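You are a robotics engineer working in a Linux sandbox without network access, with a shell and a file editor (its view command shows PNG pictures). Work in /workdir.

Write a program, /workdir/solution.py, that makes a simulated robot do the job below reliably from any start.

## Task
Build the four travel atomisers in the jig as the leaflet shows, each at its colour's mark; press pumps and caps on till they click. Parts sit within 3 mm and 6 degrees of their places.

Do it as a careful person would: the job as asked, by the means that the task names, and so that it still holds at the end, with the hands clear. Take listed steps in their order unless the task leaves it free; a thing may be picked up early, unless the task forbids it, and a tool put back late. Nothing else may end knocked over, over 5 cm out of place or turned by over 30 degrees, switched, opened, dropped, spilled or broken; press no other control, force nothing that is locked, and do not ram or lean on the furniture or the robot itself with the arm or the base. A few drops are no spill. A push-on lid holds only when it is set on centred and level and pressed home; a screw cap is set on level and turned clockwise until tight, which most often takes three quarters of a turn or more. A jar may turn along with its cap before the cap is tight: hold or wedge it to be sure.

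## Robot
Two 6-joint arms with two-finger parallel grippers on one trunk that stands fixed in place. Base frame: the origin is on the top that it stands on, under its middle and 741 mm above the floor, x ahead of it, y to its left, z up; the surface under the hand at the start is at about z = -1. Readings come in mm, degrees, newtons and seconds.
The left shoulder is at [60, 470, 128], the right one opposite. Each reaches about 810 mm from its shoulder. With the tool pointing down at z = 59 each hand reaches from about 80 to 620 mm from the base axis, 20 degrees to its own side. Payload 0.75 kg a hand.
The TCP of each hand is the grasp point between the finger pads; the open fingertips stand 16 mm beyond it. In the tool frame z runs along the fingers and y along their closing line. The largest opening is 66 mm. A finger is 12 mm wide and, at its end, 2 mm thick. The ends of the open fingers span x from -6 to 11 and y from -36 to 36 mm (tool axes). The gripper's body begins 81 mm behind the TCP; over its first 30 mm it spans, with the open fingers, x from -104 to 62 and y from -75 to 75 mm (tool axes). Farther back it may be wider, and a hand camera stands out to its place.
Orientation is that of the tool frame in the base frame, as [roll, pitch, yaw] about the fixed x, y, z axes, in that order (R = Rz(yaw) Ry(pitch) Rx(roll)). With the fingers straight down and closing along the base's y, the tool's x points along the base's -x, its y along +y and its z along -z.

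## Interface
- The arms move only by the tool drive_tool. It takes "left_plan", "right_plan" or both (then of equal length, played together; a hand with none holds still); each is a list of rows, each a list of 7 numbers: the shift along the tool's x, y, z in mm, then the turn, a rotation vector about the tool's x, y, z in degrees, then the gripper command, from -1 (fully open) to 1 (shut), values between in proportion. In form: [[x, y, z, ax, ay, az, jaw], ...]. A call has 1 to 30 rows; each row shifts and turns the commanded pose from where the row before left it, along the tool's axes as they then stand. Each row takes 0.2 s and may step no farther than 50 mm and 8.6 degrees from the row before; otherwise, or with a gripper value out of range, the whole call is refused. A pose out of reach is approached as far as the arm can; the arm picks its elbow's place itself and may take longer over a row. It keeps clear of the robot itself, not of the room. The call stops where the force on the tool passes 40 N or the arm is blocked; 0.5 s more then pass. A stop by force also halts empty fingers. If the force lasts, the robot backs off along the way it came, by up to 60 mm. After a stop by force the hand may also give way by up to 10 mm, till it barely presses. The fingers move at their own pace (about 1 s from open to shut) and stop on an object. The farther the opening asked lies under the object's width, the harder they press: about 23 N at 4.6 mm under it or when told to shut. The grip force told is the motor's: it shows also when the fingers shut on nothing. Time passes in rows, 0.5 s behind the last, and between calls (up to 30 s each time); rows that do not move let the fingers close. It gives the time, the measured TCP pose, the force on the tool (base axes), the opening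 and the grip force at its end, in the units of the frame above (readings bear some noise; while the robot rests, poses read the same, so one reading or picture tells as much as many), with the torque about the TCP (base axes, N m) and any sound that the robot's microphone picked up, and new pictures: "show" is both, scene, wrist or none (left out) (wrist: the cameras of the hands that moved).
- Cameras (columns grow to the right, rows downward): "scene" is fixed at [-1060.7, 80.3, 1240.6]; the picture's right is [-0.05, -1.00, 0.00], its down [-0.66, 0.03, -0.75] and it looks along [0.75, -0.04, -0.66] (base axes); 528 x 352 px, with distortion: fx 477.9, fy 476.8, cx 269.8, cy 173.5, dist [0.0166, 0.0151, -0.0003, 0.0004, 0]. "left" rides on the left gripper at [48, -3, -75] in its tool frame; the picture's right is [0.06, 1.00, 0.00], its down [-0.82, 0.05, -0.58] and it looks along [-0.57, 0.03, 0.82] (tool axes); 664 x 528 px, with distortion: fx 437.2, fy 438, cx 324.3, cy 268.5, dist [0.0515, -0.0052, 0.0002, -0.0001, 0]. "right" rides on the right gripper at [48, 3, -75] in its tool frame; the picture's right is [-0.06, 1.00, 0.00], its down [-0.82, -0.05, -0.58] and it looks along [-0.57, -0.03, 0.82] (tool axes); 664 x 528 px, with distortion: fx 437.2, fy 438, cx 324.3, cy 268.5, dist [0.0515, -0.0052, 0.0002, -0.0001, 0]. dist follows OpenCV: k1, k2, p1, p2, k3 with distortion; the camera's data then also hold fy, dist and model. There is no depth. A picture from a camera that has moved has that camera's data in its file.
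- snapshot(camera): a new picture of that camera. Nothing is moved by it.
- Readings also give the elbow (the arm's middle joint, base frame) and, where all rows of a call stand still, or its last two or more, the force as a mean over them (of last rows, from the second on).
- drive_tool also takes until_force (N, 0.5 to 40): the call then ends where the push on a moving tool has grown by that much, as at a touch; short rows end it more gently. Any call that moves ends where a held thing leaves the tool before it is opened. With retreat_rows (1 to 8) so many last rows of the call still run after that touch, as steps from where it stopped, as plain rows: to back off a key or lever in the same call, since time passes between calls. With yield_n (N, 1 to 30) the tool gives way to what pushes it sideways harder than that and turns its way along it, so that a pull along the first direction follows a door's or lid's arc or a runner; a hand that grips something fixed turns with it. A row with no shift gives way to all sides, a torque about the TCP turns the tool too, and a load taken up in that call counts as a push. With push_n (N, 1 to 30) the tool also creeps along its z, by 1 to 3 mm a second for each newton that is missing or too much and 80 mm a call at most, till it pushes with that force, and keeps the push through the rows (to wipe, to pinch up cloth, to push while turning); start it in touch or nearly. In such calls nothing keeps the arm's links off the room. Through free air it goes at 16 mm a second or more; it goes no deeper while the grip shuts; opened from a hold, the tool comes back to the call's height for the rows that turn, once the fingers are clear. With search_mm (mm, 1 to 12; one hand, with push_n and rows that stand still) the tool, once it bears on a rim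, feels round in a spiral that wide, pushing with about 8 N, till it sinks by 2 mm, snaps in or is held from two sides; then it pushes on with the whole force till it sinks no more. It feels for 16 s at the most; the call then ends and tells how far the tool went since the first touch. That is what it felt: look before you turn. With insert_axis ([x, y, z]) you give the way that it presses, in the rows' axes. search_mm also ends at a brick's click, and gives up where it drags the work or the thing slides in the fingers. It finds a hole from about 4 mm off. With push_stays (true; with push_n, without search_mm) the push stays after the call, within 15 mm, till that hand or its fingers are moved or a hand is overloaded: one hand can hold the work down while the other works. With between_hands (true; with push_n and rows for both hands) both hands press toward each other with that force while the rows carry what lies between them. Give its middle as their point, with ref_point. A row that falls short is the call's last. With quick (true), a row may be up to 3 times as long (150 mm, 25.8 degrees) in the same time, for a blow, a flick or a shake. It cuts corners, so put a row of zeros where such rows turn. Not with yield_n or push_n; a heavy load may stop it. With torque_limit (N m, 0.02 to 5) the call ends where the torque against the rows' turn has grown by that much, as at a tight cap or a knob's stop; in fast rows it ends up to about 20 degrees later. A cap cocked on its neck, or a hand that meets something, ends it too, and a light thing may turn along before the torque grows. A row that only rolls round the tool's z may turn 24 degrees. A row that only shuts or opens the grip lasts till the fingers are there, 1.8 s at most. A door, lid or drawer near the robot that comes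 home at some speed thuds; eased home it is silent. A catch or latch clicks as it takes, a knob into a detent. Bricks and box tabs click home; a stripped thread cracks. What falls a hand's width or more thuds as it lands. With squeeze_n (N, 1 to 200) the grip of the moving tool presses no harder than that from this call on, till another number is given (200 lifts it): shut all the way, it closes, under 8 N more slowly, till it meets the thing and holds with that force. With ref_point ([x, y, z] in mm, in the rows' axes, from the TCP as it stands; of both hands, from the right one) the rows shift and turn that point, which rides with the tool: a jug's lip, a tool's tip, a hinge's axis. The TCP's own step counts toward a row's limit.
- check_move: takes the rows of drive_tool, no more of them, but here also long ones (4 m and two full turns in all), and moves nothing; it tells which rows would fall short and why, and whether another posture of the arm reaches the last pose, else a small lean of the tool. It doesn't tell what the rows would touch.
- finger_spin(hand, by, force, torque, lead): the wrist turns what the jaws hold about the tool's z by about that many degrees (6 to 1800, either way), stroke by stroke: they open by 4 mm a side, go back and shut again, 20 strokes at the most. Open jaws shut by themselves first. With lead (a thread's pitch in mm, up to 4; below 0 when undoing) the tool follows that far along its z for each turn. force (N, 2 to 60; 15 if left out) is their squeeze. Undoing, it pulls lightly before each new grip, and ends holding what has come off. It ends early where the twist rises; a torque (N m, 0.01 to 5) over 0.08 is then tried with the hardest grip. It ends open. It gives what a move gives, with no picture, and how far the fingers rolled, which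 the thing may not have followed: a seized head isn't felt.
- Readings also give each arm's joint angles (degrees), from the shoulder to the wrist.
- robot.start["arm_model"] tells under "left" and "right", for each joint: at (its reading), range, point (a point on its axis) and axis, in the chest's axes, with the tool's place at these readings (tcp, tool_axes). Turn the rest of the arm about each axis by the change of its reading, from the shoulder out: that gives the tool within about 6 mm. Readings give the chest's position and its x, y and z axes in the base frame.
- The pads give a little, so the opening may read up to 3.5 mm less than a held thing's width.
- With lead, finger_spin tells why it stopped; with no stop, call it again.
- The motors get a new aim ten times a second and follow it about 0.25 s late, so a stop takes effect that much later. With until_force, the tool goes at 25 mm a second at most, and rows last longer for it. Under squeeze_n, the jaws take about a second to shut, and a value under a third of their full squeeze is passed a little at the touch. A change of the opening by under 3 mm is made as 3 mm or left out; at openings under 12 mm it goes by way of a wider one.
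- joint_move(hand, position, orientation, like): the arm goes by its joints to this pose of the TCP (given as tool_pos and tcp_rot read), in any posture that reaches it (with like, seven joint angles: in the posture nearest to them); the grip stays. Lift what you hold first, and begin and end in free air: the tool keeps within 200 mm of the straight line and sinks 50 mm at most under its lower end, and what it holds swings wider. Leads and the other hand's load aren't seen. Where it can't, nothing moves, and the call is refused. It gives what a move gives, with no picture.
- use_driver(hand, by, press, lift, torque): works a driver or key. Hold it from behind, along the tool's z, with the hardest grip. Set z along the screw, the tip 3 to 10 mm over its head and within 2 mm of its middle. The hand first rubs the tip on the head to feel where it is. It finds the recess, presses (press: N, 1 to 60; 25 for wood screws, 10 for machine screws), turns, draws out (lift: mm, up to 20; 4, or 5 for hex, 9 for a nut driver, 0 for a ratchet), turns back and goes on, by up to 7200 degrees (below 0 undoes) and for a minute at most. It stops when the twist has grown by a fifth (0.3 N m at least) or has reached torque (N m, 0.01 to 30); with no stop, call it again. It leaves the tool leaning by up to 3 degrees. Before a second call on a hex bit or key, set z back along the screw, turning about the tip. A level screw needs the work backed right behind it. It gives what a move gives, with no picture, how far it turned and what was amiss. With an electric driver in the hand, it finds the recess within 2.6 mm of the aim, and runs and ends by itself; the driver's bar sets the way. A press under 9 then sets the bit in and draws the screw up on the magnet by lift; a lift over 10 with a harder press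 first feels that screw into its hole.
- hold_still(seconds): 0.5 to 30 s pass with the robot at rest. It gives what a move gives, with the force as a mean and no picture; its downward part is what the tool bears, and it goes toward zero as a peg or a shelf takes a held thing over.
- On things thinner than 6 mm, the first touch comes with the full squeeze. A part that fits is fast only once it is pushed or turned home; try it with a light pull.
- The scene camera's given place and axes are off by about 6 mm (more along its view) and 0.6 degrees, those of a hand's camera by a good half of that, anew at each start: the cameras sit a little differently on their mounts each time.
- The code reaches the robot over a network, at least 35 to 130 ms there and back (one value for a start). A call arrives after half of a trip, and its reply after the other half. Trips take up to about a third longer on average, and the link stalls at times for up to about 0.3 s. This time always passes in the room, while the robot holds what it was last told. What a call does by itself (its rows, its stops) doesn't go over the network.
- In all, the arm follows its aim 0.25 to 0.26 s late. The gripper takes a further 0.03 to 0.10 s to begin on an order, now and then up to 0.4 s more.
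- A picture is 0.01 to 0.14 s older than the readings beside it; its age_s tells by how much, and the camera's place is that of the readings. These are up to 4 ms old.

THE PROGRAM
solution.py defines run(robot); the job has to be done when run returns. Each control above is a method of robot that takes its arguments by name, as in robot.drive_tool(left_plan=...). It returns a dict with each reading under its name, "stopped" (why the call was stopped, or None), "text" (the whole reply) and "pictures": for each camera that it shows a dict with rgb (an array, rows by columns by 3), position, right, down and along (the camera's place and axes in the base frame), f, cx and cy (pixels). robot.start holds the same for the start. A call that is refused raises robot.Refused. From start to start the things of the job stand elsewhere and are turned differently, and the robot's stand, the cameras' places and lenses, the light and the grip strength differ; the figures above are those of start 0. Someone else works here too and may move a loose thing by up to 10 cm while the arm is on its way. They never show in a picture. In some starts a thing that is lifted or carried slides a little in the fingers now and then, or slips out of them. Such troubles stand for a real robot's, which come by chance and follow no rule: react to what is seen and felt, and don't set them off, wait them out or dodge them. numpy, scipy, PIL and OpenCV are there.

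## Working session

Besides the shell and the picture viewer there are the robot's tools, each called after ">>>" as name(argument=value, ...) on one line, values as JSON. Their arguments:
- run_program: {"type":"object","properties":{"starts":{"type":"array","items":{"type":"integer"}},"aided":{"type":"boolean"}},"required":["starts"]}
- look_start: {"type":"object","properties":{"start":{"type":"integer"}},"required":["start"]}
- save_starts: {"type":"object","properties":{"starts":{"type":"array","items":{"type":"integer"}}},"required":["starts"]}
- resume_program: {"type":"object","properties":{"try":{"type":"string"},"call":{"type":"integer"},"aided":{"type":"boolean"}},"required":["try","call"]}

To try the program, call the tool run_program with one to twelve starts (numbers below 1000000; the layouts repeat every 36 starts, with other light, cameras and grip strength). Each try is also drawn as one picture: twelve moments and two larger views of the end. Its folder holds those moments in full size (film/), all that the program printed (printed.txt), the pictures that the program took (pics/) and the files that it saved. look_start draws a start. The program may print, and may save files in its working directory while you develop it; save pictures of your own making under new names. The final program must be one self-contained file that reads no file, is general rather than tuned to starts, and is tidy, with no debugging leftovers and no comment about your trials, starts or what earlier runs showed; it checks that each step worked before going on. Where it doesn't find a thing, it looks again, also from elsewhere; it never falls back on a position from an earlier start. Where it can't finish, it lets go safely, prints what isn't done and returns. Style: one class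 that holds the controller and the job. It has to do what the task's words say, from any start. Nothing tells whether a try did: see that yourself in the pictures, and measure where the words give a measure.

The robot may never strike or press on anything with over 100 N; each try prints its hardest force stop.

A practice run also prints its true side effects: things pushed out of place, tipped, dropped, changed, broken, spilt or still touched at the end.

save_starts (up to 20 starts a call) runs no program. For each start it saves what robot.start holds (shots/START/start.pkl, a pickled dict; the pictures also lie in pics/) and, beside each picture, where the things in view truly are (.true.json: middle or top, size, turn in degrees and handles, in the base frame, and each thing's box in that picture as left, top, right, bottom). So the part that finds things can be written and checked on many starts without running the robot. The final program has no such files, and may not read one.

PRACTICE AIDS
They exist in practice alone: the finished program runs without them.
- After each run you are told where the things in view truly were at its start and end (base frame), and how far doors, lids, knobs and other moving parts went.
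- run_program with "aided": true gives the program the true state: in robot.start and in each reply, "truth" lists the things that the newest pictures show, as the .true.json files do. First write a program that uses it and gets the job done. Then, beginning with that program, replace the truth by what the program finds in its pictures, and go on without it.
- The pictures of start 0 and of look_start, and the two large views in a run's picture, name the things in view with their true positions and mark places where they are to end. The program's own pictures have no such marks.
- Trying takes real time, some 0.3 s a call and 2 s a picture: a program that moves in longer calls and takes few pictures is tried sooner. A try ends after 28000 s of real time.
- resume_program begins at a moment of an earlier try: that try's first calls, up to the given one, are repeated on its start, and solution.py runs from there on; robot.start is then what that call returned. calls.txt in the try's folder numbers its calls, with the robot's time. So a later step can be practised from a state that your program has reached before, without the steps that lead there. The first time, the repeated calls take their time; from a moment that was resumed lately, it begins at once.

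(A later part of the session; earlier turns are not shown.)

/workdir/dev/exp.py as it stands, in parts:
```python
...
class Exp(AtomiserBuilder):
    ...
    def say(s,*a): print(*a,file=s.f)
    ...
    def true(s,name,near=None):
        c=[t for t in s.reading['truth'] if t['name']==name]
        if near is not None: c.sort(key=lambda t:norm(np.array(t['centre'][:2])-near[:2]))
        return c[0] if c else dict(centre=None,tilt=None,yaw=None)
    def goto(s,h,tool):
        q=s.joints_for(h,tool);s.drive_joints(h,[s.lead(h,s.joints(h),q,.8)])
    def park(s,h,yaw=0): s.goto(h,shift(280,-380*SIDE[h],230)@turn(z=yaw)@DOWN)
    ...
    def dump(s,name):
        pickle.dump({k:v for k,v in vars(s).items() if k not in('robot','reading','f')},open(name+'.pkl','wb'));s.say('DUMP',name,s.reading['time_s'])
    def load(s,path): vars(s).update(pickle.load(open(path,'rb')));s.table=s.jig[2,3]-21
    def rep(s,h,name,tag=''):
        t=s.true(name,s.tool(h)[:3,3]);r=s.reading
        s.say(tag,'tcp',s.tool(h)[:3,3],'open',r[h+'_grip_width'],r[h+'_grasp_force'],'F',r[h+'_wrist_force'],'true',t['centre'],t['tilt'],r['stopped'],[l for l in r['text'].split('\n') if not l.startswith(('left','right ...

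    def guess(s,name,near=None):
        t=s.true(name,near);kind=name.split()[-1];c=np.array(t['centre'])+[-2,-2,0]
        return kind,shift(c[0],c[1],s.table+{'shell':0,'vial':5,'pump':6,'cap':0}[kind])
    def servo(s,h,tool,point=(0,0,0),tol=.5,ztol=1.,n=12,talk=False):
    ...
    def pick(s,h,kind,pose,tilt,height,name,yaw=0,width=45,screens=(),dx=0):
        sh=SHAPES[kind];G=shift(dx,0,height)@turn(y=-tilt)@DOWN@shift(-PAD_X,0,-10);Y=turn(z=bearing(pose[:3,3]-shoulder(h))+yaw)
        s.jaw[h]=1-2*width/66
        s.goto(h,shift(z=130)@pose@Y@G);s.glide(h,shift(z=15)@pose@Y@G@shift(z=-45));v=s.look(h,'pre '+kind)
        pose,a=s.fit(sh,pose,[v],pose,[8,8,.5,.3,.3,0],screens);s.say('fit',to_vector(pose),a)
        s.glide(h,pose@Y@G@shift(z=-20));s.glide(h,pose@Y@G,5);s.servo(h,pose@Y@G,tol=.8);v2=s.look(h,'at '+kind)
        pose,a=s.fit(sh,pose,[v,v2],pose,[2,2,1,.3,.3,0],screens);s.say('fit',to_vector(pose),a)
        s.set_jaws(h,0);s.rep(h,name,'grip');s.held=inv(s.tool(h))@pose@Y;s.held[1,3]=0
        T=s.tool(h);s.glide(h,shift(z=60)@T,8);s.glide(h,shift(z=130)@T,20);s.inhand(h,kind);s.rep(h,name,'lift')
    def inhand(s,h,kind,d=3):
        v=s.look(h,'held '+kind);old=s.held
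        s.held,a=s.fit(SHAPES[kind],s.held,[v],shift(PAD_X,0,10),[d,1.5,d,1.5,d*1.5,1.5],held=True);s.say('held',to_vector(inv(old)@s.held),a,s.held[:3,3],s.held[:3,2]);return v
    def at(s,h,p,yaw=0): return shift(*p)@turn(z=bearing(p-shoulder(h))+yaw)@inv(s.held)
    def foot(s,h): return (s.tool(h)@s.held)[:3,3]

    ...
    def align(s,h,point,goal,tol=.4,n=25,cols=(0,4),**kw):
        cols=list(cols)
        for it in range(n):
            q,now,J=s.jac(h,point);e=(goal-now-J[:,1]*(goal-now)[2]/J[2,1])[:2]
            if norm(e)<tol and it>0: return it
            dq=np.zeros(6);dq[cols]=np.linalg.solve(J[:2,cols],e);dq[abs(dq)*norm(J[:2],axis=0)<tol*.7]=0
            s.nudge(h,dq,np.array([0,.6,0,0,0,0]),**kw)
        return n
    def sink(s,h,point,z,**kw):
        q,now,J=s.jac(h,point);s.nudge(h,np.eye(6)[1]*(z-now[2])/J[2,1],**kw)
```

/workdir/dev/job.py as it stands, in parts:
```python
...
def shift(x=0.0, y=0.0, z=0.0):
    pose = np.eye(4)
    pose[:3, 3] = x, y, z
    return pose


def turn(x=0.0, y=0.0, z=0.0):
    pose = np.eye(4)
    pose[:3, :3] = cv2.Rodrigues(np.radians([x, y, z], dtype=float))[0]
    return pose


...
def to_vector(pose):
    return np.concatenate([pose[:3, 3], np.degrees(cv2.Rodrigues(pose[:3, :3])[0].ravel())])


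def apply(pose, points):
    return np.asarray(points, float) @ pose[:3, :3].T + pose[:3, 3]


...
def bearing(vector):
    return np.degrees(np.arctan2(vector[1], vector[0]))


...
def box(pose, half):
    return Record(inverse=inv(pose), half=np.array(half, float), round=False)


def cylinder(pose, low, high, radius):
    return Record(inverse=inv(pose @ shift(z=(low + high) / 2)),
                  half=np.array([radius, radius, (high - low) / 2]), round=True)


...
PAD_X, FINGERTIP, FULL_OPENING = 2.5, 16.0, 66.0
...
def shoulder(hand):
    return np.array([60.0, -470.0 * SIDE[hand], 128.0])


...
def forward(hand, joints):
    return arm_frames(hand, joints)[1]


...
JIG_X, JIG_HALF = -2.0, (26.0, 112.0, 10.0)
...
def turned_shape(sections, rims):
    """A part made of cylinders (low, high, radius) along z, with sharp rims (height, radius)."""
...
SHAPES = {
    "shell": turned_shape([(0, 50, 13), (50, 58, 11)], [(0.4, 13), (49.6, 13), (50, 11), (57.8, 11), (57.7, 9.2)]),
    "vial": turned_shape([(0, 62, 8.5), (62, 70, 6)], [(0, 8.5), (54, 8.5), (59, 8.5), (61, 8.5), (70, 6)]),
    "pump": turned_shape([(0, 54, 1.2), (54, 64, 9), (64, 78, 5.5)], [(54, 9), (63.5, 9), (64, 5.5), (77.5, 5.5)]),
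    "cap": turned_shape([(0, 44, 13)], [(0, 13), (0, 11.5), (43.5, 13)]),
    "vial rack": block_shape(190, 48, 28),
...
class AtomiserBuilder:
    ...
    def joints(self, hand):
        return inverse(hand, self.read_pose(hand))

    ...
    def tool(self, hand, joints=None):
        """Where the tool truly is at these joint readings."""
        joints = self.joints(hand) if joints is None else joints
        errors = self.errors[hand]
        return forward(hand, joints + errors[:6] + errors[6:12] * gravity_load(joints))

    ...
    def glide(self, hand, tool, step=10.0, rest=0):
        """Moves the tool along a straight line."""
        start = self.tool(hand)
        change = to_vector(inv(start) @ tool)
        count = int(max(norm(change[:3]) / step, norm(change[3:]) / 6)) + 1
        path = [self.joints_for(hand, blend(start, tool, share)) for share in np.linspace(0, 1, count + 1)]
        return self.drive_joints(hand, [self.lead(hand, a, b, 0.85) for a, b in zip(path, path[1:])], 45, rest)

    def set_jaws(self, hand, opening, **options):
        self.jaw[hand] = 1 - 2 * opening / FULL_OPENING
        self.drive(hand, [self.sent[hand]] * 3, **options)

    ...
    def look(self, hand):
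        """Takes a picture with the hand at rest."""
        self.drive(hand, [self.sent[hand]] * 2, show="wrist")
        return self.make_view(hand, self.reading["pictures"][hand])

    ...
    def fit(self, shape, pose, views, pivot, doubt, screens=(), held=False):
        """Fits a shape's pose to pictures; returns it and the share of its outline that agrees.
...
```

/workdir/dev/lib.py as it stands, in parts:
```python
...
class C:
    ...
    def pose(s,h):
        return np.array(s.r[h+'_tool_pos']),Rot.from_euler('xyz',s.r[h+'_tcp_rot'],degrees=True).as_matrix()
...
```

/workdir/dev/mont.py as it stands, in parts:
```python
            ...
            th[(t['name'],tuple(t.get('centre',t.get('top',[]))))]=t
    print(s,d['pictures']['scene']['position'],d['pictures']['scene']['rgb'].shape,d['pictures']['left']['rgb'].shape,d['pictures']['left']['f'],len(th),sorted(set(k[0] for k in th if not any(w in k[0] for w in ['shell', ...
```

View /workdir/dev/a.png

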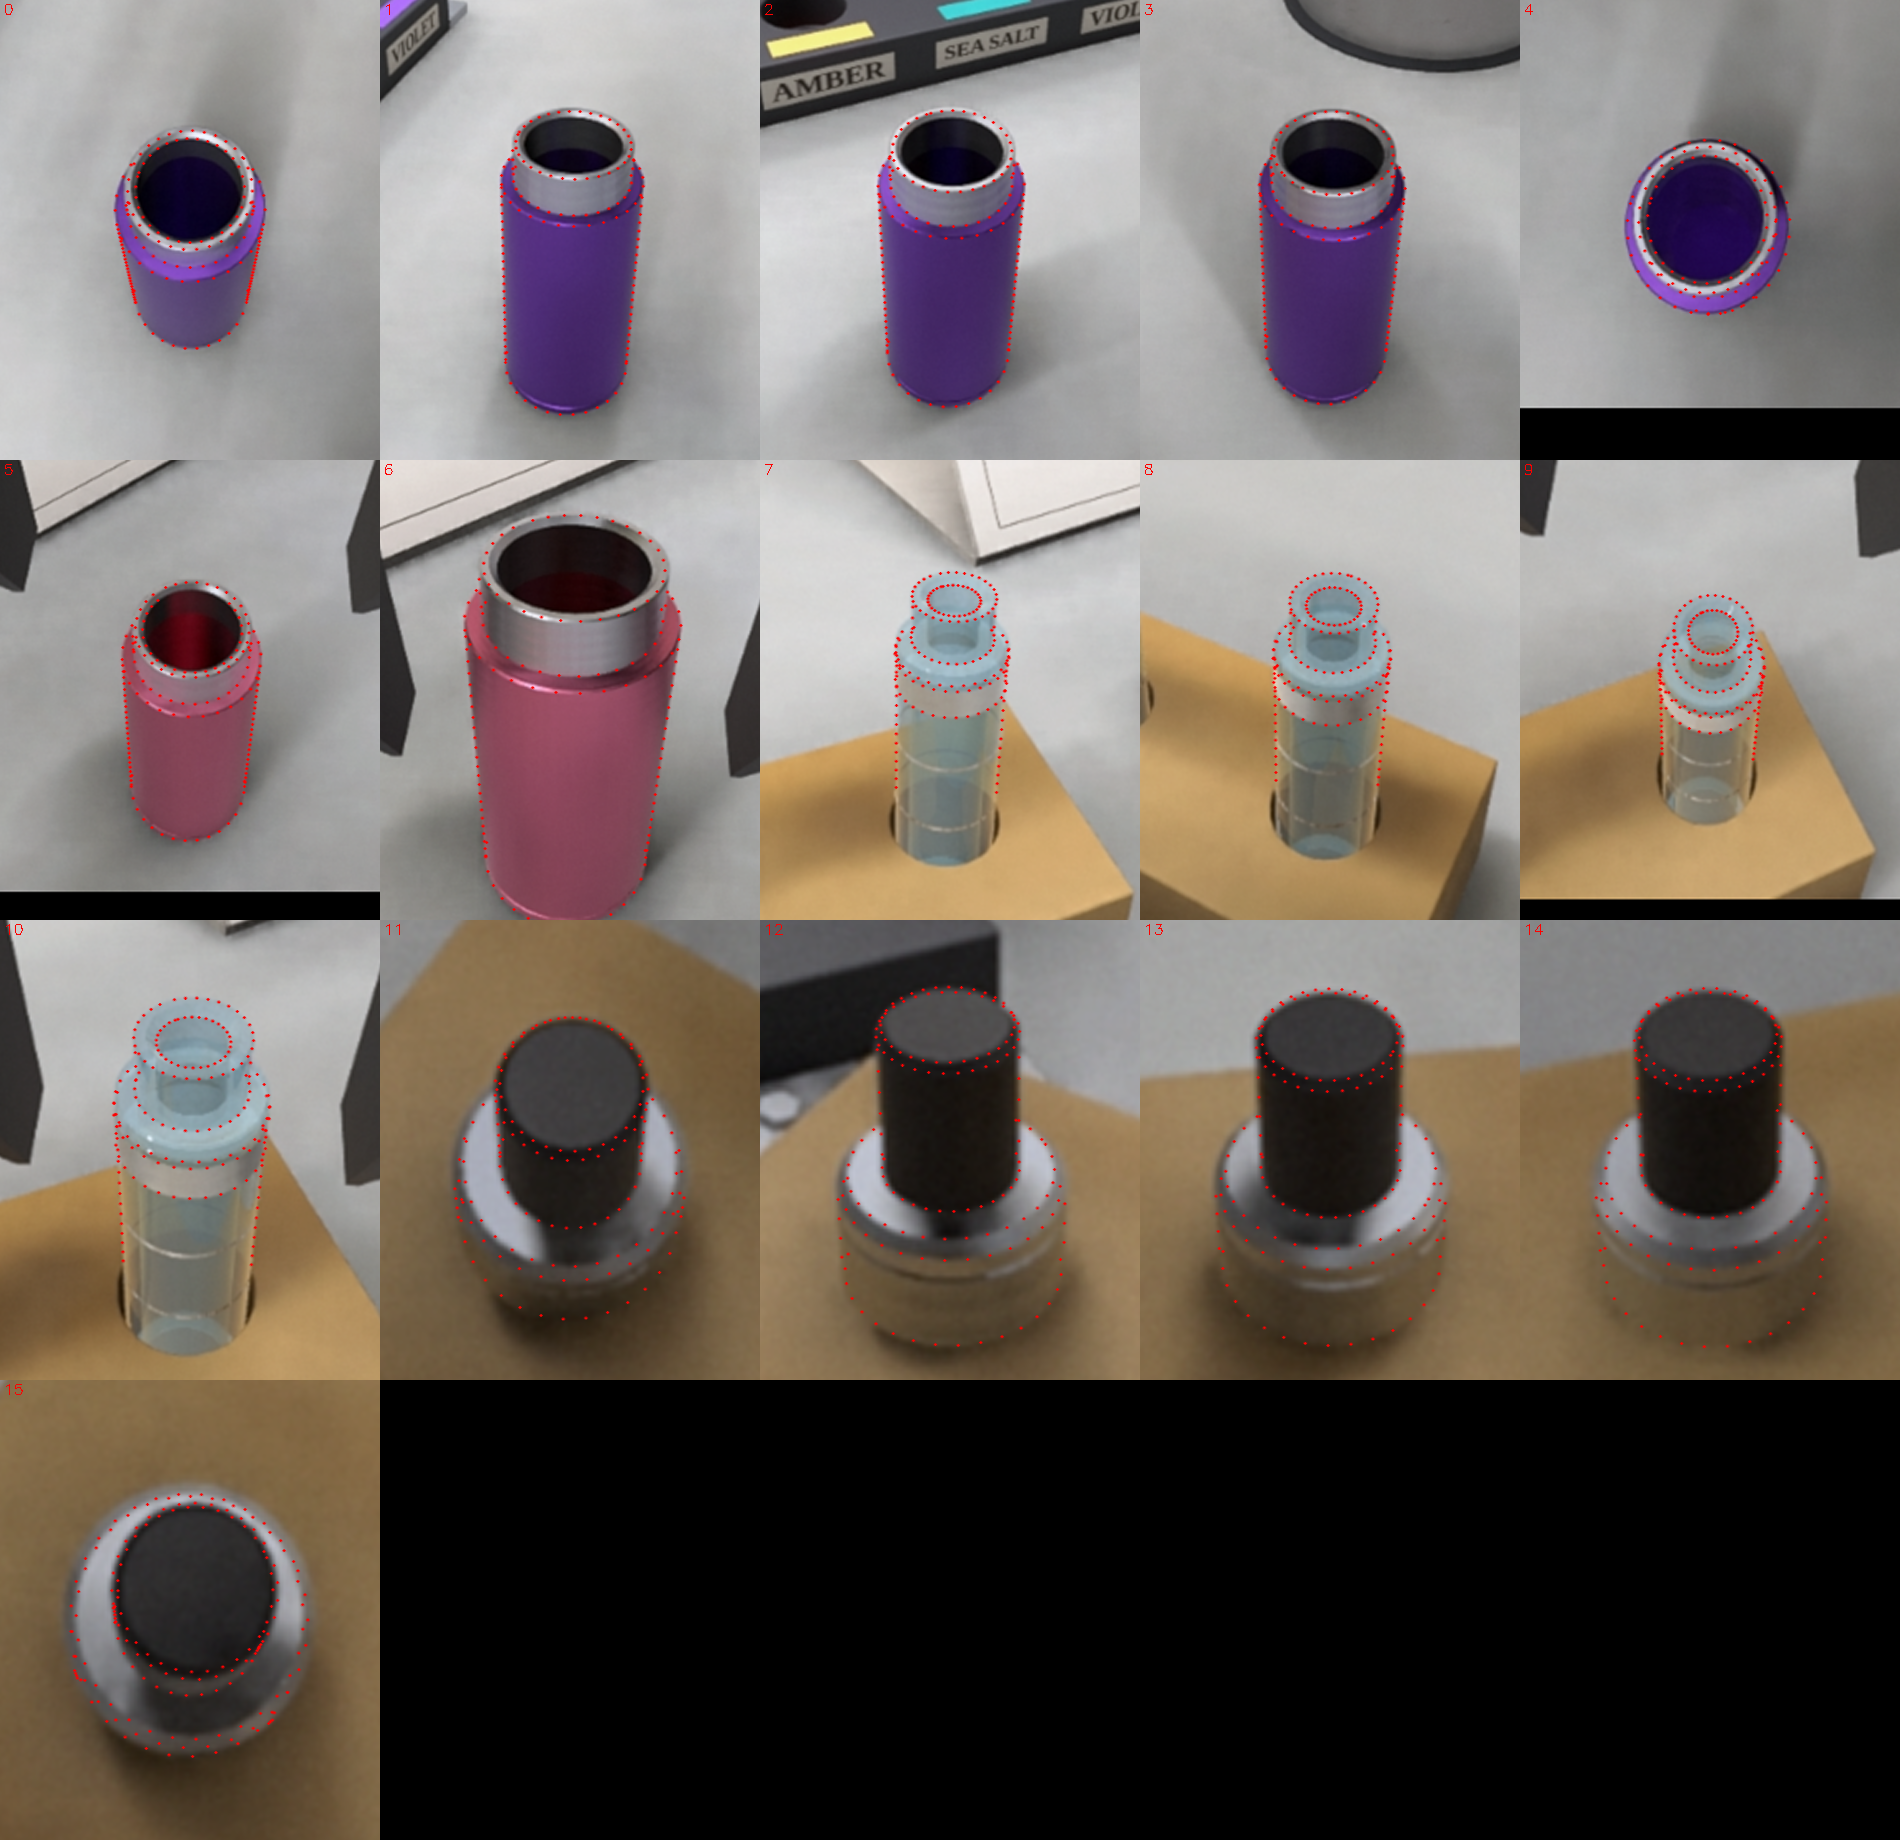

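```bash
cd /workdir/dev && python3 - <<'E'
s=open('job.py').read()
a=s.index('    "shell": turned_shape');b=s.index('    "cap": turned_shape')
s=s[:a]+'''    "shell": turned_shape([(0.6, 49.8, 12.88), (49.8, 57, 10.75)],
                          [(0.8, 12.88), (49.6, 12.88), (50, 10.75), (57.4, 10.6), (56.9, 9)]),
    "vial": turned_shape([(0, 61, 8.47), (61, 69.5, 6.15)],
                         [(0.8, 8.4), (54.4, 8.65), (59.4, 8.7), (62.5, 6.25), (70, 6.2), (69.4, 3.9)]),
    "pump": turned_shape([(0, 54, 1.2), (54, 63.5, 9.05), (63.5, 77.6, 5.4)],
                         [(54, 8.9), (64.1, 8.25), (64.4, 5.42), (77.5, 5.4)]),
'''+s[b:]
open('job.py','w').write(s)
s=open('exp.py').read()
s+='''
    def tau(s,h):
        q=s.joints(h);P=forward(h,q);J=np.stack([np.r_[(forward(h,q+.1*e)[:3,3]-P[:3,3])/1000,np.radians(P[:3,:3]@to_vector(inv(P)@forward(h,q+.1*e))[3:])]/np.radians(.1) for e in np.eye(6)])
        return J@np.r_[s.reading[h+'_wrist_force'],s.reading[h+'_ft_torque']]
    def st(s,h,name,mouth,tag,other='pink shell'):
        R=turn(z=bearing(mouth-shoulder(h)))[:3,:3];t=s.true(name,mouth);o=s.true(other,mouth);r=s.reading
        s.say('  ',tag,(s.foot(h)-mouth)@R,'F',np.array(r[h+'_wrist_force'])@R,'tau',s.tau(h)[[1,2,4]],t['centre'],t['tilt'],o['centre'],o['tilt'],r['stopped'] or '',[l for l in r['text'].split('\\n') if not l.startswith(('left','right','chest','time'))] or '')
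    def peck(s,h,name,mouth,o=(0,0),deep=(-1.5,-4,-6.5)):
        pt=s.held[:3,3];p=mouth+turn(z=bearing(mouth-shoulder(h)))[:3,:3]@[*o,0];s.drift[h][1]=0
        s.glide(h,s.at(h,p+[0,0,4]),5);n=s.align(h,pt,p,.8);s.sink(h,pt,p[2]+1.5);n+=s.align(h,pt,p,.45,15);s.st(h,name,mouth,f'peck {o} n{n}')
        for z in deep:
            s.sink(h,pt,p[2]+z);s.st(h,name,mouth,f'   {z}')
            if s.foot(h)[2]-p[2]-z>2.5:return False
        return s.foot(h)[2]-p[2]<-4.5
'''
s=s.replace("s.servo(h,pose@Y@G,tol=.8);","s.align(h,[PAD_X,0,10],apply(pose,[0,0,height]),.8);s.sink(h,[PAD_X,0,10],pose[2,3]+height);").replace("s.glide(h,pose@Y@G,5)","s.glide(h,shift(z=3)@pose@Y@G,5)")
open('exp.py','w').write(s)
E
cd .. && cat > solution.py <<'E'
import sys; sys.path.insert(0,'/workdir/dev')
from exp import *
OFF=[(0,0),(1.2,0),(-1.2,0),(0,1.2),(0,-1.2),(0,2.2)]
def run(robot):
    s=Exp(robot);s.load('/workdir/runs/008_start0/cal.pkl');h='left'
    def ins(name,kind,mouth,offs):
        s.goto(h,s.at(h,mouth+[0,0,70]));s.glide(h,s.at(h,mouth+[0,0,12]));s.inhand(h,kind)
        for o in offs: s.peck(h,name,mouth,o)
        s.glide(h,s.at(h,mouth+[0,0,8]));s.inhand(h,kind)
        assert any(s.peck(h,name,mouth,(np.random.randn(2)*.2*k).round(1)) for k in range(6))
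    def out(name,kind):
        s.look(h,'in '+kind);s.set_jaws(h,36);s.glide(h,shift(z=15)@s.tool(h)@shift(z=-35));v=s.look(h,'after '+kind);s.rep(h,name,'after');s.glide(h,shift(z=70)@s.tool(h),25);return v
    name='pink shell';s.pick(h,*s.guess(name),15,32,name);mouth=apply(s.jig,[0,81,1.2]);ins(name,'shell',mouth,OFF)
    s.glide(h,s.at(h,mouth+[0,0,-15]),4);s.st(h,name,mouth,'in');v=out(name,'shell');J=[box(s.jig@shift(-2,0,-10),JIG_HALF)]
    P=s.jig@shift(0,81,-15);P,a=s.fit(SHAPES['shell'],P,[v],P,[2,2,1,2,2,0],J);s.say('shell',to_vector(inv(s.jig)@P),a);s.shell=P;s.dump('shell')
    name='glass vial';k,V=s.guess(name,np.array([356,279]));s.pick(h,k,V,15,60,name,width=36,screens=[box(V@shift(z=9),[50,50,14])])
    mouth=apply(P,[0,0,58]);ins(name,'vial',mouth,OFF)
    for z in(15,30,42,48):
        s.glide(h,s.at(h,mouth+[0,0,-z]),4);s.st(h,name,mouth,'in')
    v=out(name,'vial');V=P@shift(z=3);V,a=s.fit(SHAPES['vial'],V,[v],V,[2,2,4,1,1,0],[cylinder(P,0,57,11)]);s.say('vial',to_vector(inv(P)@V),a);s.vial=V;s.park(h);s.dump('vial')
    h='right';name='spray pump';k,U=s.guess(name,np.array([199,-144]));s.pick(h,k,U,25,73,name,width=30,screens=[box(U@shift(z=24),[50,50,30])]);s.dump('pumpheld')
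    mouth=apply(V,[0,0,70]);ins(name,'pump',mouth,[])
    for z in(15,30,42,50):
        s.glide(h,s.at(h,mouth+[0,0,-z]),4);s.st(h,name,mouth,'in')
    s.inhand(h,'pump');s.dump('pumpin')
    s.align(h,apply(s.held,[0,0,54]),mouth,.5)
    for z in(52,54,56,58,60,62,64,66):
        s.sink(h,s.held[:3,3],mouth[2]-z);s.st(h,name,mouth,f'in{z}')
    s.dump('pumpon');out(name,'pump');s.dump('end')
E
```

```text
(no output)
```

>>> resume_program(try="008_start0", call=52, aided=true)

```text
start 0: the program ran to its end; ended at 433 s after 366 calls; force stops 3, the hardest at 40 N; side effects: none; picture: runs/018_start0/film.png
truly, at the start (base frame, mm): pink shell middle [370.0, 182.0, 28.0], turned -75.0 degrees; glass vial middle [373.0, 422.0, 39.0], turned -97.0 degrees; gold shell middle [274.0, 24.0, 28.0], turned 26.0 degrees; glass vial middle [367.0, 374.0, 39.0], turned -97.0 degrees; teal shell middle [31.0, 163.0, 28.0], turned -152.0 degrees; glass vial middle [361.0, 326.0, 39.0], turned -97.0 degrees; purple shell middle [122.0, 101.0, 28.0], turned -63.0 degrees; glass vial middle [356.0, 279.0, 39.0], turned -97.0 degrees; spray pump middle [199.0, -144.0, 44.0], turned -59.0 degrees; pink cap middle [66.0, -256.0, 12.0], turned -15.0 degrees; spray pump middle [224.0, -186.0, 44.0], turned -59.0 degrees; gold cap middle [422.0, -279.0, 12.0], turned -151.0 degrees; spray pump middle [248.0, -227.0, 44.0], turned -59.0 degrees; teal cap middle [343.0, 24.0, 12.0], turned -49.0 degrees; spray pump middle [273.0, -268.0, 44.0], turned -59.0 degrees; purple cap middle [311.0, 86.0, 12.0], turned -4.0 degrees
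truly, at the end (base frame, mm): pink shell middle [241.0, 150.0, 34.0], turned -98.0 degrees; glass vial middle [373.0, 422.0, 39.0], turned -97.0 degrees; gold shell middle [274.0, 24.0, 28.0], turned 26.0 degrees; glass vial middle [367.0, 374.0, 39.0], turned -97.0 degrees; teal shell middle [31.0, 163.0, 28.0], turned -152.0 degrees; glass vial middle [361.0, 327.0, 39.0], turned -97.0 degrees; purple shell middle [122.0, 101.0, 28.0], turned -63.0 degrees; glass vial middle [241.0, 149.0, 43.0], turned -129.0 degrees; spray pump middle [241.0, 150.0, 58.0], turned -51.0 degrees; pink cap middle [66.0, -256.0, 12.0], turned -15.0 degrees; spray pump middle [223.0, -186.0, 44.0], turned -59.0 degrees; gold cap middle [422.0, -279.0, 12.0], turned -151.0 degrees; spray pump middle [248.0, -227.0, 44.0], turned -59.0 degrees; teal cap middle [343.0, 24.0, 12.0], turned -49.0 degrees; spray pump middle [273.0, -268.0, 44.0], turned -59.0 degrees; purple cap middle [311.0, 86.0, 12.0], turned -4.0 degrees
```

```bash
cd /workdir && cat runs/018_start0/log.txt | sed 's/\.0,/,/g; s/\.0\]/]/g; s/  */ /g'
```

```text
fit [367.99 179.4 -1.45 -0.09 0.1 -0. ] 0.834319526627219
fit [367.96 179.38 -1.12 -0.06 0.11 -0. ] 0.8
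grip tcp [ 367.67 179.48 40.9 ] open 25.0 23.3 F [-0.4, -0.7, 5.1] true [370, 182, 28] 0 None []
held [ 0.43 0.1 -0.78 0.16 0.61 -0. ] 0.7593984962406015 [ 10.2 0.1 41.58] [-0.27 -0. -0.96]
lift tcp [ 368.31 179.35 170.02] open 25.0 22.9 F [0.1, 1.4, -9.3] true [370, 182, 158] 0 None []
held [ 0.02 0.03 -0.15 0.08 0.16 0. ] 0.6766917293233082 [ 10.22 0.13 41.73] [-0.27 -0. -0.96]
 peck (0, 0) n11 [-0.06 0.18 0.87] F [-0.54 -0.15 -0.1 ] tau [ 0.5 0.65 0.54] [241, 151, 51] 0 [241, 151, 51] 0 
 -1.5 [-0.18 -1.02 0.69] F [-4.8 -1.22 2.7 ] tau [-0.71 0.91 0.77] [240, 150, 51] 0 [240, 150, 51] 0 
 -4 [-0.55 -1.05 -0.91] F [-3.84 0.31 5.1 ] tau [-1.23 0.27 0.89] [240, 151, 49] 0 [240, 151, 49] 0 
 peck (1.2, 0) n4 [ 1.9 0.33 1.57] F [ 2.9 -0.13 1.3 ] tau [-0.43 -1.21 -0.4 ] [242, 149, 52] 1 [242, 149, 52] 1 
 -1.5 [ 1.36 -0.44 0.67] F [-4.62 -0.28 1.2 ] tau [-0.58 0.87 0.39] [241, 149, 51] 0 [241, 149, 51] 0 
 -4 [ 0.89 -0.35 -1.12] F [-6.26 0.06 5. ] tau [-1.72 0.5 0.68] [241, 149, 49] 0 [241, 149, 49] 0 
 peck (-1.2, 0) n11 [-0.63 0.22 1.44] F [ 4.25 -1. 2.5 ] tau [-0.77 -1.87 -0.54] [241, 151, 52] 0 [241, 151, 52] 0 
 -1.5 [-1.1 0.31 -0.45] F [-8.21 -0.35 1.6 ] tau [-0.15 2.41 1.41] [240, 152, 50] 0 [240, 152, 50] 0 
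 -4 [-0.71 -0.01 -0.95] F [-7.58 -0.24 6.2 ] tau [-1.42 1.27 1.51] [240, 151, 50] 0 [240, 151, 50] 0 
 peck (0, 1.2) n16 [ 2.14 1.84 1.05] F [ 4.69 0.82 3.2 ] tau [-1.01 -2.19 -0.6 ] [243, 150, 52] 1 [243, 150, 52] 1 
 -1.5 [ 1.79 1.21 -0.15] F [-4.69 0.21 6. ] tau [-1.74 0.07 0.76] [243, 150, 50] 1 [243, 150, 50] 1 
 -4 [ 1.84 1.29 -0.15] F [-5.98 -0.67 10.5 ] tau [-3.01 -0.5 1.09] [243, 150, 50] 1 [243, 150, 50] 1 
 peck (0, -1.2) n20 [-0.15 -0.82 -1.16] F [-5.3 6.51 2.5 ] tau [-0.47 1.3 1.04] [240, 150, 49] 0 [240, 150, 49] 0 
 -1.5 [ 0.06 -1.05 -1.16] F [-4.24 4.31 8.5 ] tau [-2.36 -0.49 0.91] [240, 150, 49] 0 [240, 150, 49] 0 
 -4 [ 0.01 -0.91 -1.46] F [-7.56 5.13 4.3 ] tau [-0.85 1.71 1.51] [240, 150, 49] 0 [240, 150, 49] 0 
 peck (0, 2.2) n28 [ 2.16 2.45 1.6 ] F [ 2.14 0.75 0.2 ] tau [-0.56 -1.19 -0.78] [244, 150, 52] 2 [244, 150, 52] 2 
 -1.5 [ 1.43 2.39 -0.31] F [-10.37 0.29 2.4 ] tau [-0.47 2.79 1.62] [244, 151, 51] 2 [244, 151, 51] 2 
 -4 [ 1.77 2.26 -0.4 ] F [-9.9 -0.09 8.6 ] tau [-2.04 1.5 1.95] [244, 150, 50] 1 [244, 150, 50] 1 
held [ 0.08 0.19 0.84 0.24 -0.97 0.01] 0.6766917293233082 [ 9.93 0.32 40.93] [-0.25 -0.01 -0.97]
 peck [-0. -0.] n4 [ 1.06 0.09 2.96] F [-0.92 -0.63 2.1 ] tau [-0.26 0.16 0.53] [241, 149, 53] 0 [241, 149, 53] 0 
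 -1.5 [-0.14 0.18 -0.55] F [-6.68 -0.28 2.8 ] tau [-0.51 1.68 1.25] [241, 150, 49] 1 [241, 150, 49] 1 
 -4 [-0.42 -0.11 -2.75] F [-7.87 -0.77 1.7 ] tau [-0.05 2.41 1.49] [241, 150, 47] 1 [241, 150, 47] 1 
 -6.5 [-0.18 0.09 -4.85] F [-0.73 -0.28 5.1 ] tau [-1.36 -0.75 0.38] [241, 150, 45] 1 [241, 150, 45] 1 
 in [ -0.36 -0.03 -14.53] F [ 4.21 -0.05 6.8 ] tau [-2.46 -3.16 -0.78] [241, 151, 35] 1 [241, 151, 35] 1 
after tcp [ 234.24 158.98 95.97] open 36.0 0.1 F [0.2, -0.1, -8.7] true [241, 150, 34] 0 None []
shell [ -0.91 81.43 -14.87 0.33 0.49 -0. ] 0.8714285714285714
DUMP shell 223.8
fit [353.96 276.26 3.71 -0. -0.01 0. ] 0.8407079646017699
fit [353.91 276.12 3.85 -0.04 -0.02 -0. ] 0.8370044052863436
grip tcp [ 354.08 276.78 71.53] open 16.0 22.6 F [-3.1, 2.8, 1.1] true [356, 279, 39] 1 None []
held [ 0.61 -0.86 -0.23 -0.78 -0.26 -0. ] 0.8118811881188119 [15.84 -0.87 66.04] [-0.24 0.02 -0.97]
lift tcp [ 353.87 276.58 203.11] open 16.0 23.0 F [0.8, 0.7, -9] true [355, 279, 171] 1 None []
held [ 0.02 0.17 -0.01 0.08 -0.03 0. ] 0.8383838383838383 [15.82 -0.7 66.05] [-0.24 0.01 -0.97]
 peck (0, 0) n17 [-0.04 -0.02 2.58] F [-6.21 -1.7 -1.5 ] tau [ 0.61 2.42 1.35] [240, 150, 101] 1 [241, 150, 34] 0 
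 -1.5 [ 0.4 -0.19 -0.62] F [-4.5 0.56 1.6 ] tau [-0.79 0.65 0.62] [241, 149, 98] 1 [241, 150, 34] 0 
 -4 [ 0.35 0.06 -3.21] F [-3.6 -0.51 2.2 ] tau [-0.94 0.25 0.48] [241, 150, 95] 1 [241, 150, 34] 0 
 -6.5 [-0.74 0.03 -6.7 ] F [-4.83 0.17 2. ] tau [-0.53 1.02 1.05] [240, 150, 92] 2 [241, 150, 34] 0 
 peck (1.2, 0) n16 [ 1.73 -0.43 2.25] F [-1.77 -0.5 1. ] tau [-0.4 0.17 0.27] [241, 148, 101] 1 [241, 150, 34] 0 
 -1.5 [ 1.46 -0.16 -0.74] F [ 0.32 0.16 5.5 ] tau [-1.73 -1.58 -0. ] [241, 148, 98] 1 [241, 150, 34] 0 
 -4 [ 0.89 -0.09 -3.44] F [ 0.69 0.42 5.2 ] tau [-1.54 -1.5 0.03] [241, 149, 95] 1 [241, 150, 34] 0 
 -6.5 [ 0.67 -0.21 -6.04] F [ 0.51 1.32 6.6 ] tau [-2.15 -1.97 -0.07] [241, 149, 92] 2 [241, 150, 34] 0 
 peck (-1.2, 0) n5 [-1.07 0.3 2.33] F [ 0.24 -1.62 2.6 ] tau [-0.54 -0.52 0.24] [240, 151, 101] 1 [240, 150, 34] 0 
 -1.5 [-1.57 0.5 -0.77] F [ 0.37 -0.78 5.7 ] tau [-1.64 -1.52 0.12] [240, 151, 98] 1 [240, 150, 34] 0 
 -4 [-2. 0.44 -4.77] F [-0.23 -1.24 3.7 ] tau [-1.16 -0.92 0.08] [240, 152, 94] 2 [240, 151, 35] 2 
 -6.5 [-1.42 0.48 -5.77] F [ 1.78 -0.3 6.4 ] tau [-1.88 -2.12 -0.13] [241, 151, 93] 2 [240, 151, 35] 1 
 peck (0, 1.2) n9 [ 0.49 1.37 2.31] F [-12. 1.87 -4.5 ] tau [ 1.37 4.84 2.33] [242, 151, 101] 1 [240, 150, 34] 0 
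 -1.5 [-0.53 1.11 -1.8 ] F [-11.7 -0.47 -3.7 ] tau [ 0.94 4.33 2.03] [241, 151, 96] 1 [241, 150, 35] 1 
 -4 [-0.77 1.12 -3.1 ] F [-6.28 -0.39 1.9 ] tau [-0.26 1.72 1.58] [241, 151, 95] 1 [241, 151, 35] 1 
 -6.5 [-0.69 1.02 -6.88] F [-9.49 -1.01 -2.1 ] tau [ 0.47 3.23 1.59] [241, 151, 91] 2 [241, 151, 35] 1 
 peck (0, -1.2) n17 [ 0.12 -1.29 1.8 ] F [-6.2 0.59 0. ] tau [ 0.44 2.32 1.68] [239, 149, 100] 1 [240, 150, 34] 0 
 -1.5 [-0.29 -2.04 -2.09] F [-7.31 -0.39 0.3 ] tau [-0. 2.22 1.52] [239, 149, 96] 1 [240, 150, 35] 2 
 -4 [ 0.31 -1.95 -3.89] F [-4.56 1.05 2.6 ] tau [-0.55 0.96 1.2 ] [239, 149, 94] 2 [240, 150, 35] 1 
 -6.5 [-0.7 -2.55 -7.27] F [-11.58 -0.65 -3.8 ] tau [ 0.99 4.29 1.95] [239, 149, 91] 2 [240, 150, 35] 2 
 peck (0, 2.2) n9 [ 0.34 2.21 0.53] F [-5.95 -1.04 -3.6 ] tau [ 1.1 2.74 1.1 ] [243, 151, 99] 1 [241, 150, 34] 0 
 -1.5 [ 0.7 2.43 0.53] F [-3.43 0.42 2.1 ] tau [-0.56 0.57 0.8 ] [243, 151, 99] 1 [241, 150, 34] 0 
 -4 [-0.03 1.97 -2.84] F [-7.51 -0.74 -1.8 ] tau [ 0.23 2.42 1.11] [243, 151, 95] 1 [241, 151, 35] 2 
 -6.5 [-0.97 2. -6.24] F [-6.1 0.76 -0.3 ] tau [-0.05 1.77 1.02] [243, 151, 92] 2 [241, 151, 35] 2 
held [-0.17 0.37 -0. 0.37 0.16 0. ] 0.8118811881188119 [15.99 -0.33 66.02] [-0.24 0.01 -0.97]
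 peck [-0. -0.] n12 [ 0.2 0.09 1.32] F [-3.47 0.56 -1.9 ] tau [ 0.31 1.28 0.39] [240, 150, 100] 1 [241, 150, 34] 0 
 -1.5 [-1.05 0.01 -2.59] F [-6.72 -1.18 0.5 ] tau [-0.08 1.97 1.38] [240, 150, 96] 1 [241, 150, 35] 1 
 -4 [-1.28 0.63 -4.22] F [-5.94 -0.81 1. ] tau [-0.54 1.3 0.93] [240, 151, 94] 2 [240, 151, 35] 2 
 -6.5 [-1.77 0.17 -6.19] F [-6.49 -0.97 -0.3 ] tau [-0.28 1.66 0.86] [240, 151, 92] 2 [240, 151, 35] 2 
 in [ -0.77 -0.1 -13.1 ] F [14.16 -1.7 1.4 ] tau [-0.24 -4.46 -2.41] [240, 151, 85] 1 [241, 150, 34] 1 
 in [ -1.12 0.48 -29.33] F [ 4.18 -0.72 6.7 ] tau [-2.22 -3.14 -0.79] [240, 151, 69] 1 [240, 151, 35] 2 
 in [ 0.5 0.34 -40.79] F [ 1.41 0.48 6.2 ] tau [-1.89 -1.95 -0.11] [241, 150, 57] 0 [241, 150, 34] 0 
 in [ -0.25 -0.17 -46.54] F [ 2.39 -1.67 6.9 ] tau [-2.19 -2.5 -0.35] [240, 150, 51] 0 [241, 150, 34] 0 
after tcp [ 232.76 158.91 132.44] open 35.8 0.1 F [0.2, 0, -9.4] true [241, 150, 43] 0 None []
vial [-0.78 1.49 5.9 -0.05 -0.16 -0. ] 0.6568627450980392
DUMP vial 361.1
fit [ 195.11 -145.62 4.69 0.02 0.01 -0. ] 0.8095238095238095
fit [ 195.07 -145.61 4.8 0.06 0.05 0. ] 0.7976190476190477
grip tcp [ 194.53 -147.15 88.62] open 9.8 23.3 F [-3.5, -4.8, 1.4] true [199, -144, 44] 0 None []
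held [-1.81 0.72 0.04 0.41 1.55 -0. ] 0.7323943661971831 [ 35.32 0.72 75.97] [-0.44 -0.01 -0.9 ]
lift tcp [ 195.28 -144.92 217.14] open 9.8 23.2 F [1.6, 2.3, -9] true [199, -142, 173] 0 None []
DUMP pumpheld 378.8
held [ 0.14 -0.06 -0.11 -0.03 0.02 0. ] 0.8028169014084507 [ 35.25 0.66 76.13] [-0.44 -0.01 -0.9 ]
held [ 0.05 -0.03 -0.02 -0.02 -0.02 0. ] 0.7605633802816901 [ 35.21 0.64 76.17] [-0.44 -0.01 -0.9 ]
 peck [-0. 0.] n14 [ -3.6 0.19 -31.48] F [-34.04 -0.31 -7.7 ] tau [ 4.15 7.03 6.44] [239, 151, 89] 2 [241, 150, 34] 0 ['stops so far: 2, the hardest at 40 N']
 -1.5 [-1.91 -1.19 -7.77] F [-33.14 -0.88 -9.1 ] tau [ 4.28 7.1 6.37] [239, 151, 113] 1 [241, 150, 34] 0 stopped in row 2 (right hand): the force on the tool passed its limit at 40 N (the readings are from after the stop); the commanded pose is now the measured one ['stops so far: 3, the hardest at 40 N', 'stopped in row 2 (right hand): the force on the tool passed its limit at 40 N (the readings are from after the stop); the commanded pose is now the measured one']
 -4 [ -1.62 0. -13.47] F [ 15.16 0.82 6.4 ] tau [-3.4 -4.09 -3.02] [239, 152, 108] 1 [241, 150, 34] 0 ['stops so far: 3, the hardest at 40 N']
 -6.5 [ -2.76 0.12 -15.24] F [-0.36 0.52 -5.2 ] tau [ 3.32 2.01 0.49] [238, 151, 106] 1 [241, 150, 34] 0 ['stops so far: 3, the hardest at 40 N']
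 in [ -0.28 0.45 -28.86] F [ 39.49 0.52 6.3 ] tau [-3.07 -7.84 -7.24] [239, 153, 92] 1 [241, 150, 34] 0 ['stops so far: 3, the hardest at 40 N']
 in [ -0.56 0.33 -43.97] F [ 38.16 0.45 4.5 ] tau [-2.45 -7.55 -6.79] [239, 153, 77] 1 [241, 150, 34] 0 ['stops so far: 3, the hardest at 40 N']
 in [ -0.67 -0.34 -55.58] F [ 36.8 1.2 3.7] tau [-2.36 -7.47 -6.48] [240, 153, 66] 1 [241, 150, 34] 1 ['stops so far: 3, the hardest at 40 N']
 in [ 0.6 0.1 -58.22] F [ 34.04 0.31 5.1 ] tau [-3.32 -7.67 -6.08] [240, 153, 63] 1 [240, 151, 35] 2 ['stops so far: 3, the hardest at 40 N']
held [-1.35 0.3 0.22 0.38 1.01 -0. ] 0.4857142857142857 [ 36.32 0.94 75.38] [-0.46 -0.01 -0.89]
DUMP pumpin 408.2
 in52 [ -5.08 0.64 -62.59] F [13.01 -0.74 -5.4 ] tau [ 3.08 -0.42 -2.05] [239, 149, 59] 3 [240, 150, 35] 1 ['stops so far: 3, the hardest at 40 N']
 in54 [ -5.41 0.43 -60.59] F [ 6.62 0.13 -7.3 ] tau [ 4.29 1.33 -0.88] [238, 149, 60] 3 [240, 150, 34] 1 ['stops so far: 3, the hardest at 40 N']
 in56 [ -4.86 0.38 -58.21] F [ 29.22 0.07 0.8 ] tau [-0.67 -5.21 -5.08] [238, 149, 63] 3 [240, 150, 35] 1 ['stops so far: 3, the hardest at 40 N']
 in58 [ -5.47 0.48 -57.52] F [ 37.94 0.49 4.4 ] tau [-2.87 -7.97 -6.74] [238, 149, 63] 3 [240, 150, 35] 1 ['stops so far: 3, the hardest at 40 N']
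 in60 [ -5.81 0.89 -58.31] F [-8.47 -0.56 0.7 ] tau [-0.63 0.94 1.17] [238, 148, 63] 3 [240, 150, 35] 2 ['stops so far: 3, the hardest at 40 N']
 in62 [ -5.14 0.23 -58.82] F [-28.32 -1.37 -1.2 ] tau [ 0.82 5.15 4.84] [239, 149, 62] 3 [240, 150, 35] 1 ['stops so far: 3, the hardest at 40 N']
 in64 [ -5.63 0.01 -63.18] F [ 6.53 -0.62 7.9 ] tau [-4.86 -3.87 -1.49] [239, 148, 58] 3 [240, 150, 35] 1 ['stops so far: 3, the hardest at 40 N']
 in66 [ -5.5 -0.2 -63.38] F [ 0.5 -1. 5.7] tau [-3.9 -2.5 -0.79] [239, 148, 58] 3 [241, 150, 34] 1 ['stops so far: 3, the hardest at 40 N']
DUMP pumpon 426.2
after tcp [ 230.68 131.63 138.23] open 35.8 0.0 F [0.2, -1.8, -9.3] true [241, 150, 58] 0 None ['stops so far: 3, the hardest at 40 N']
DUMP end 432.8
```

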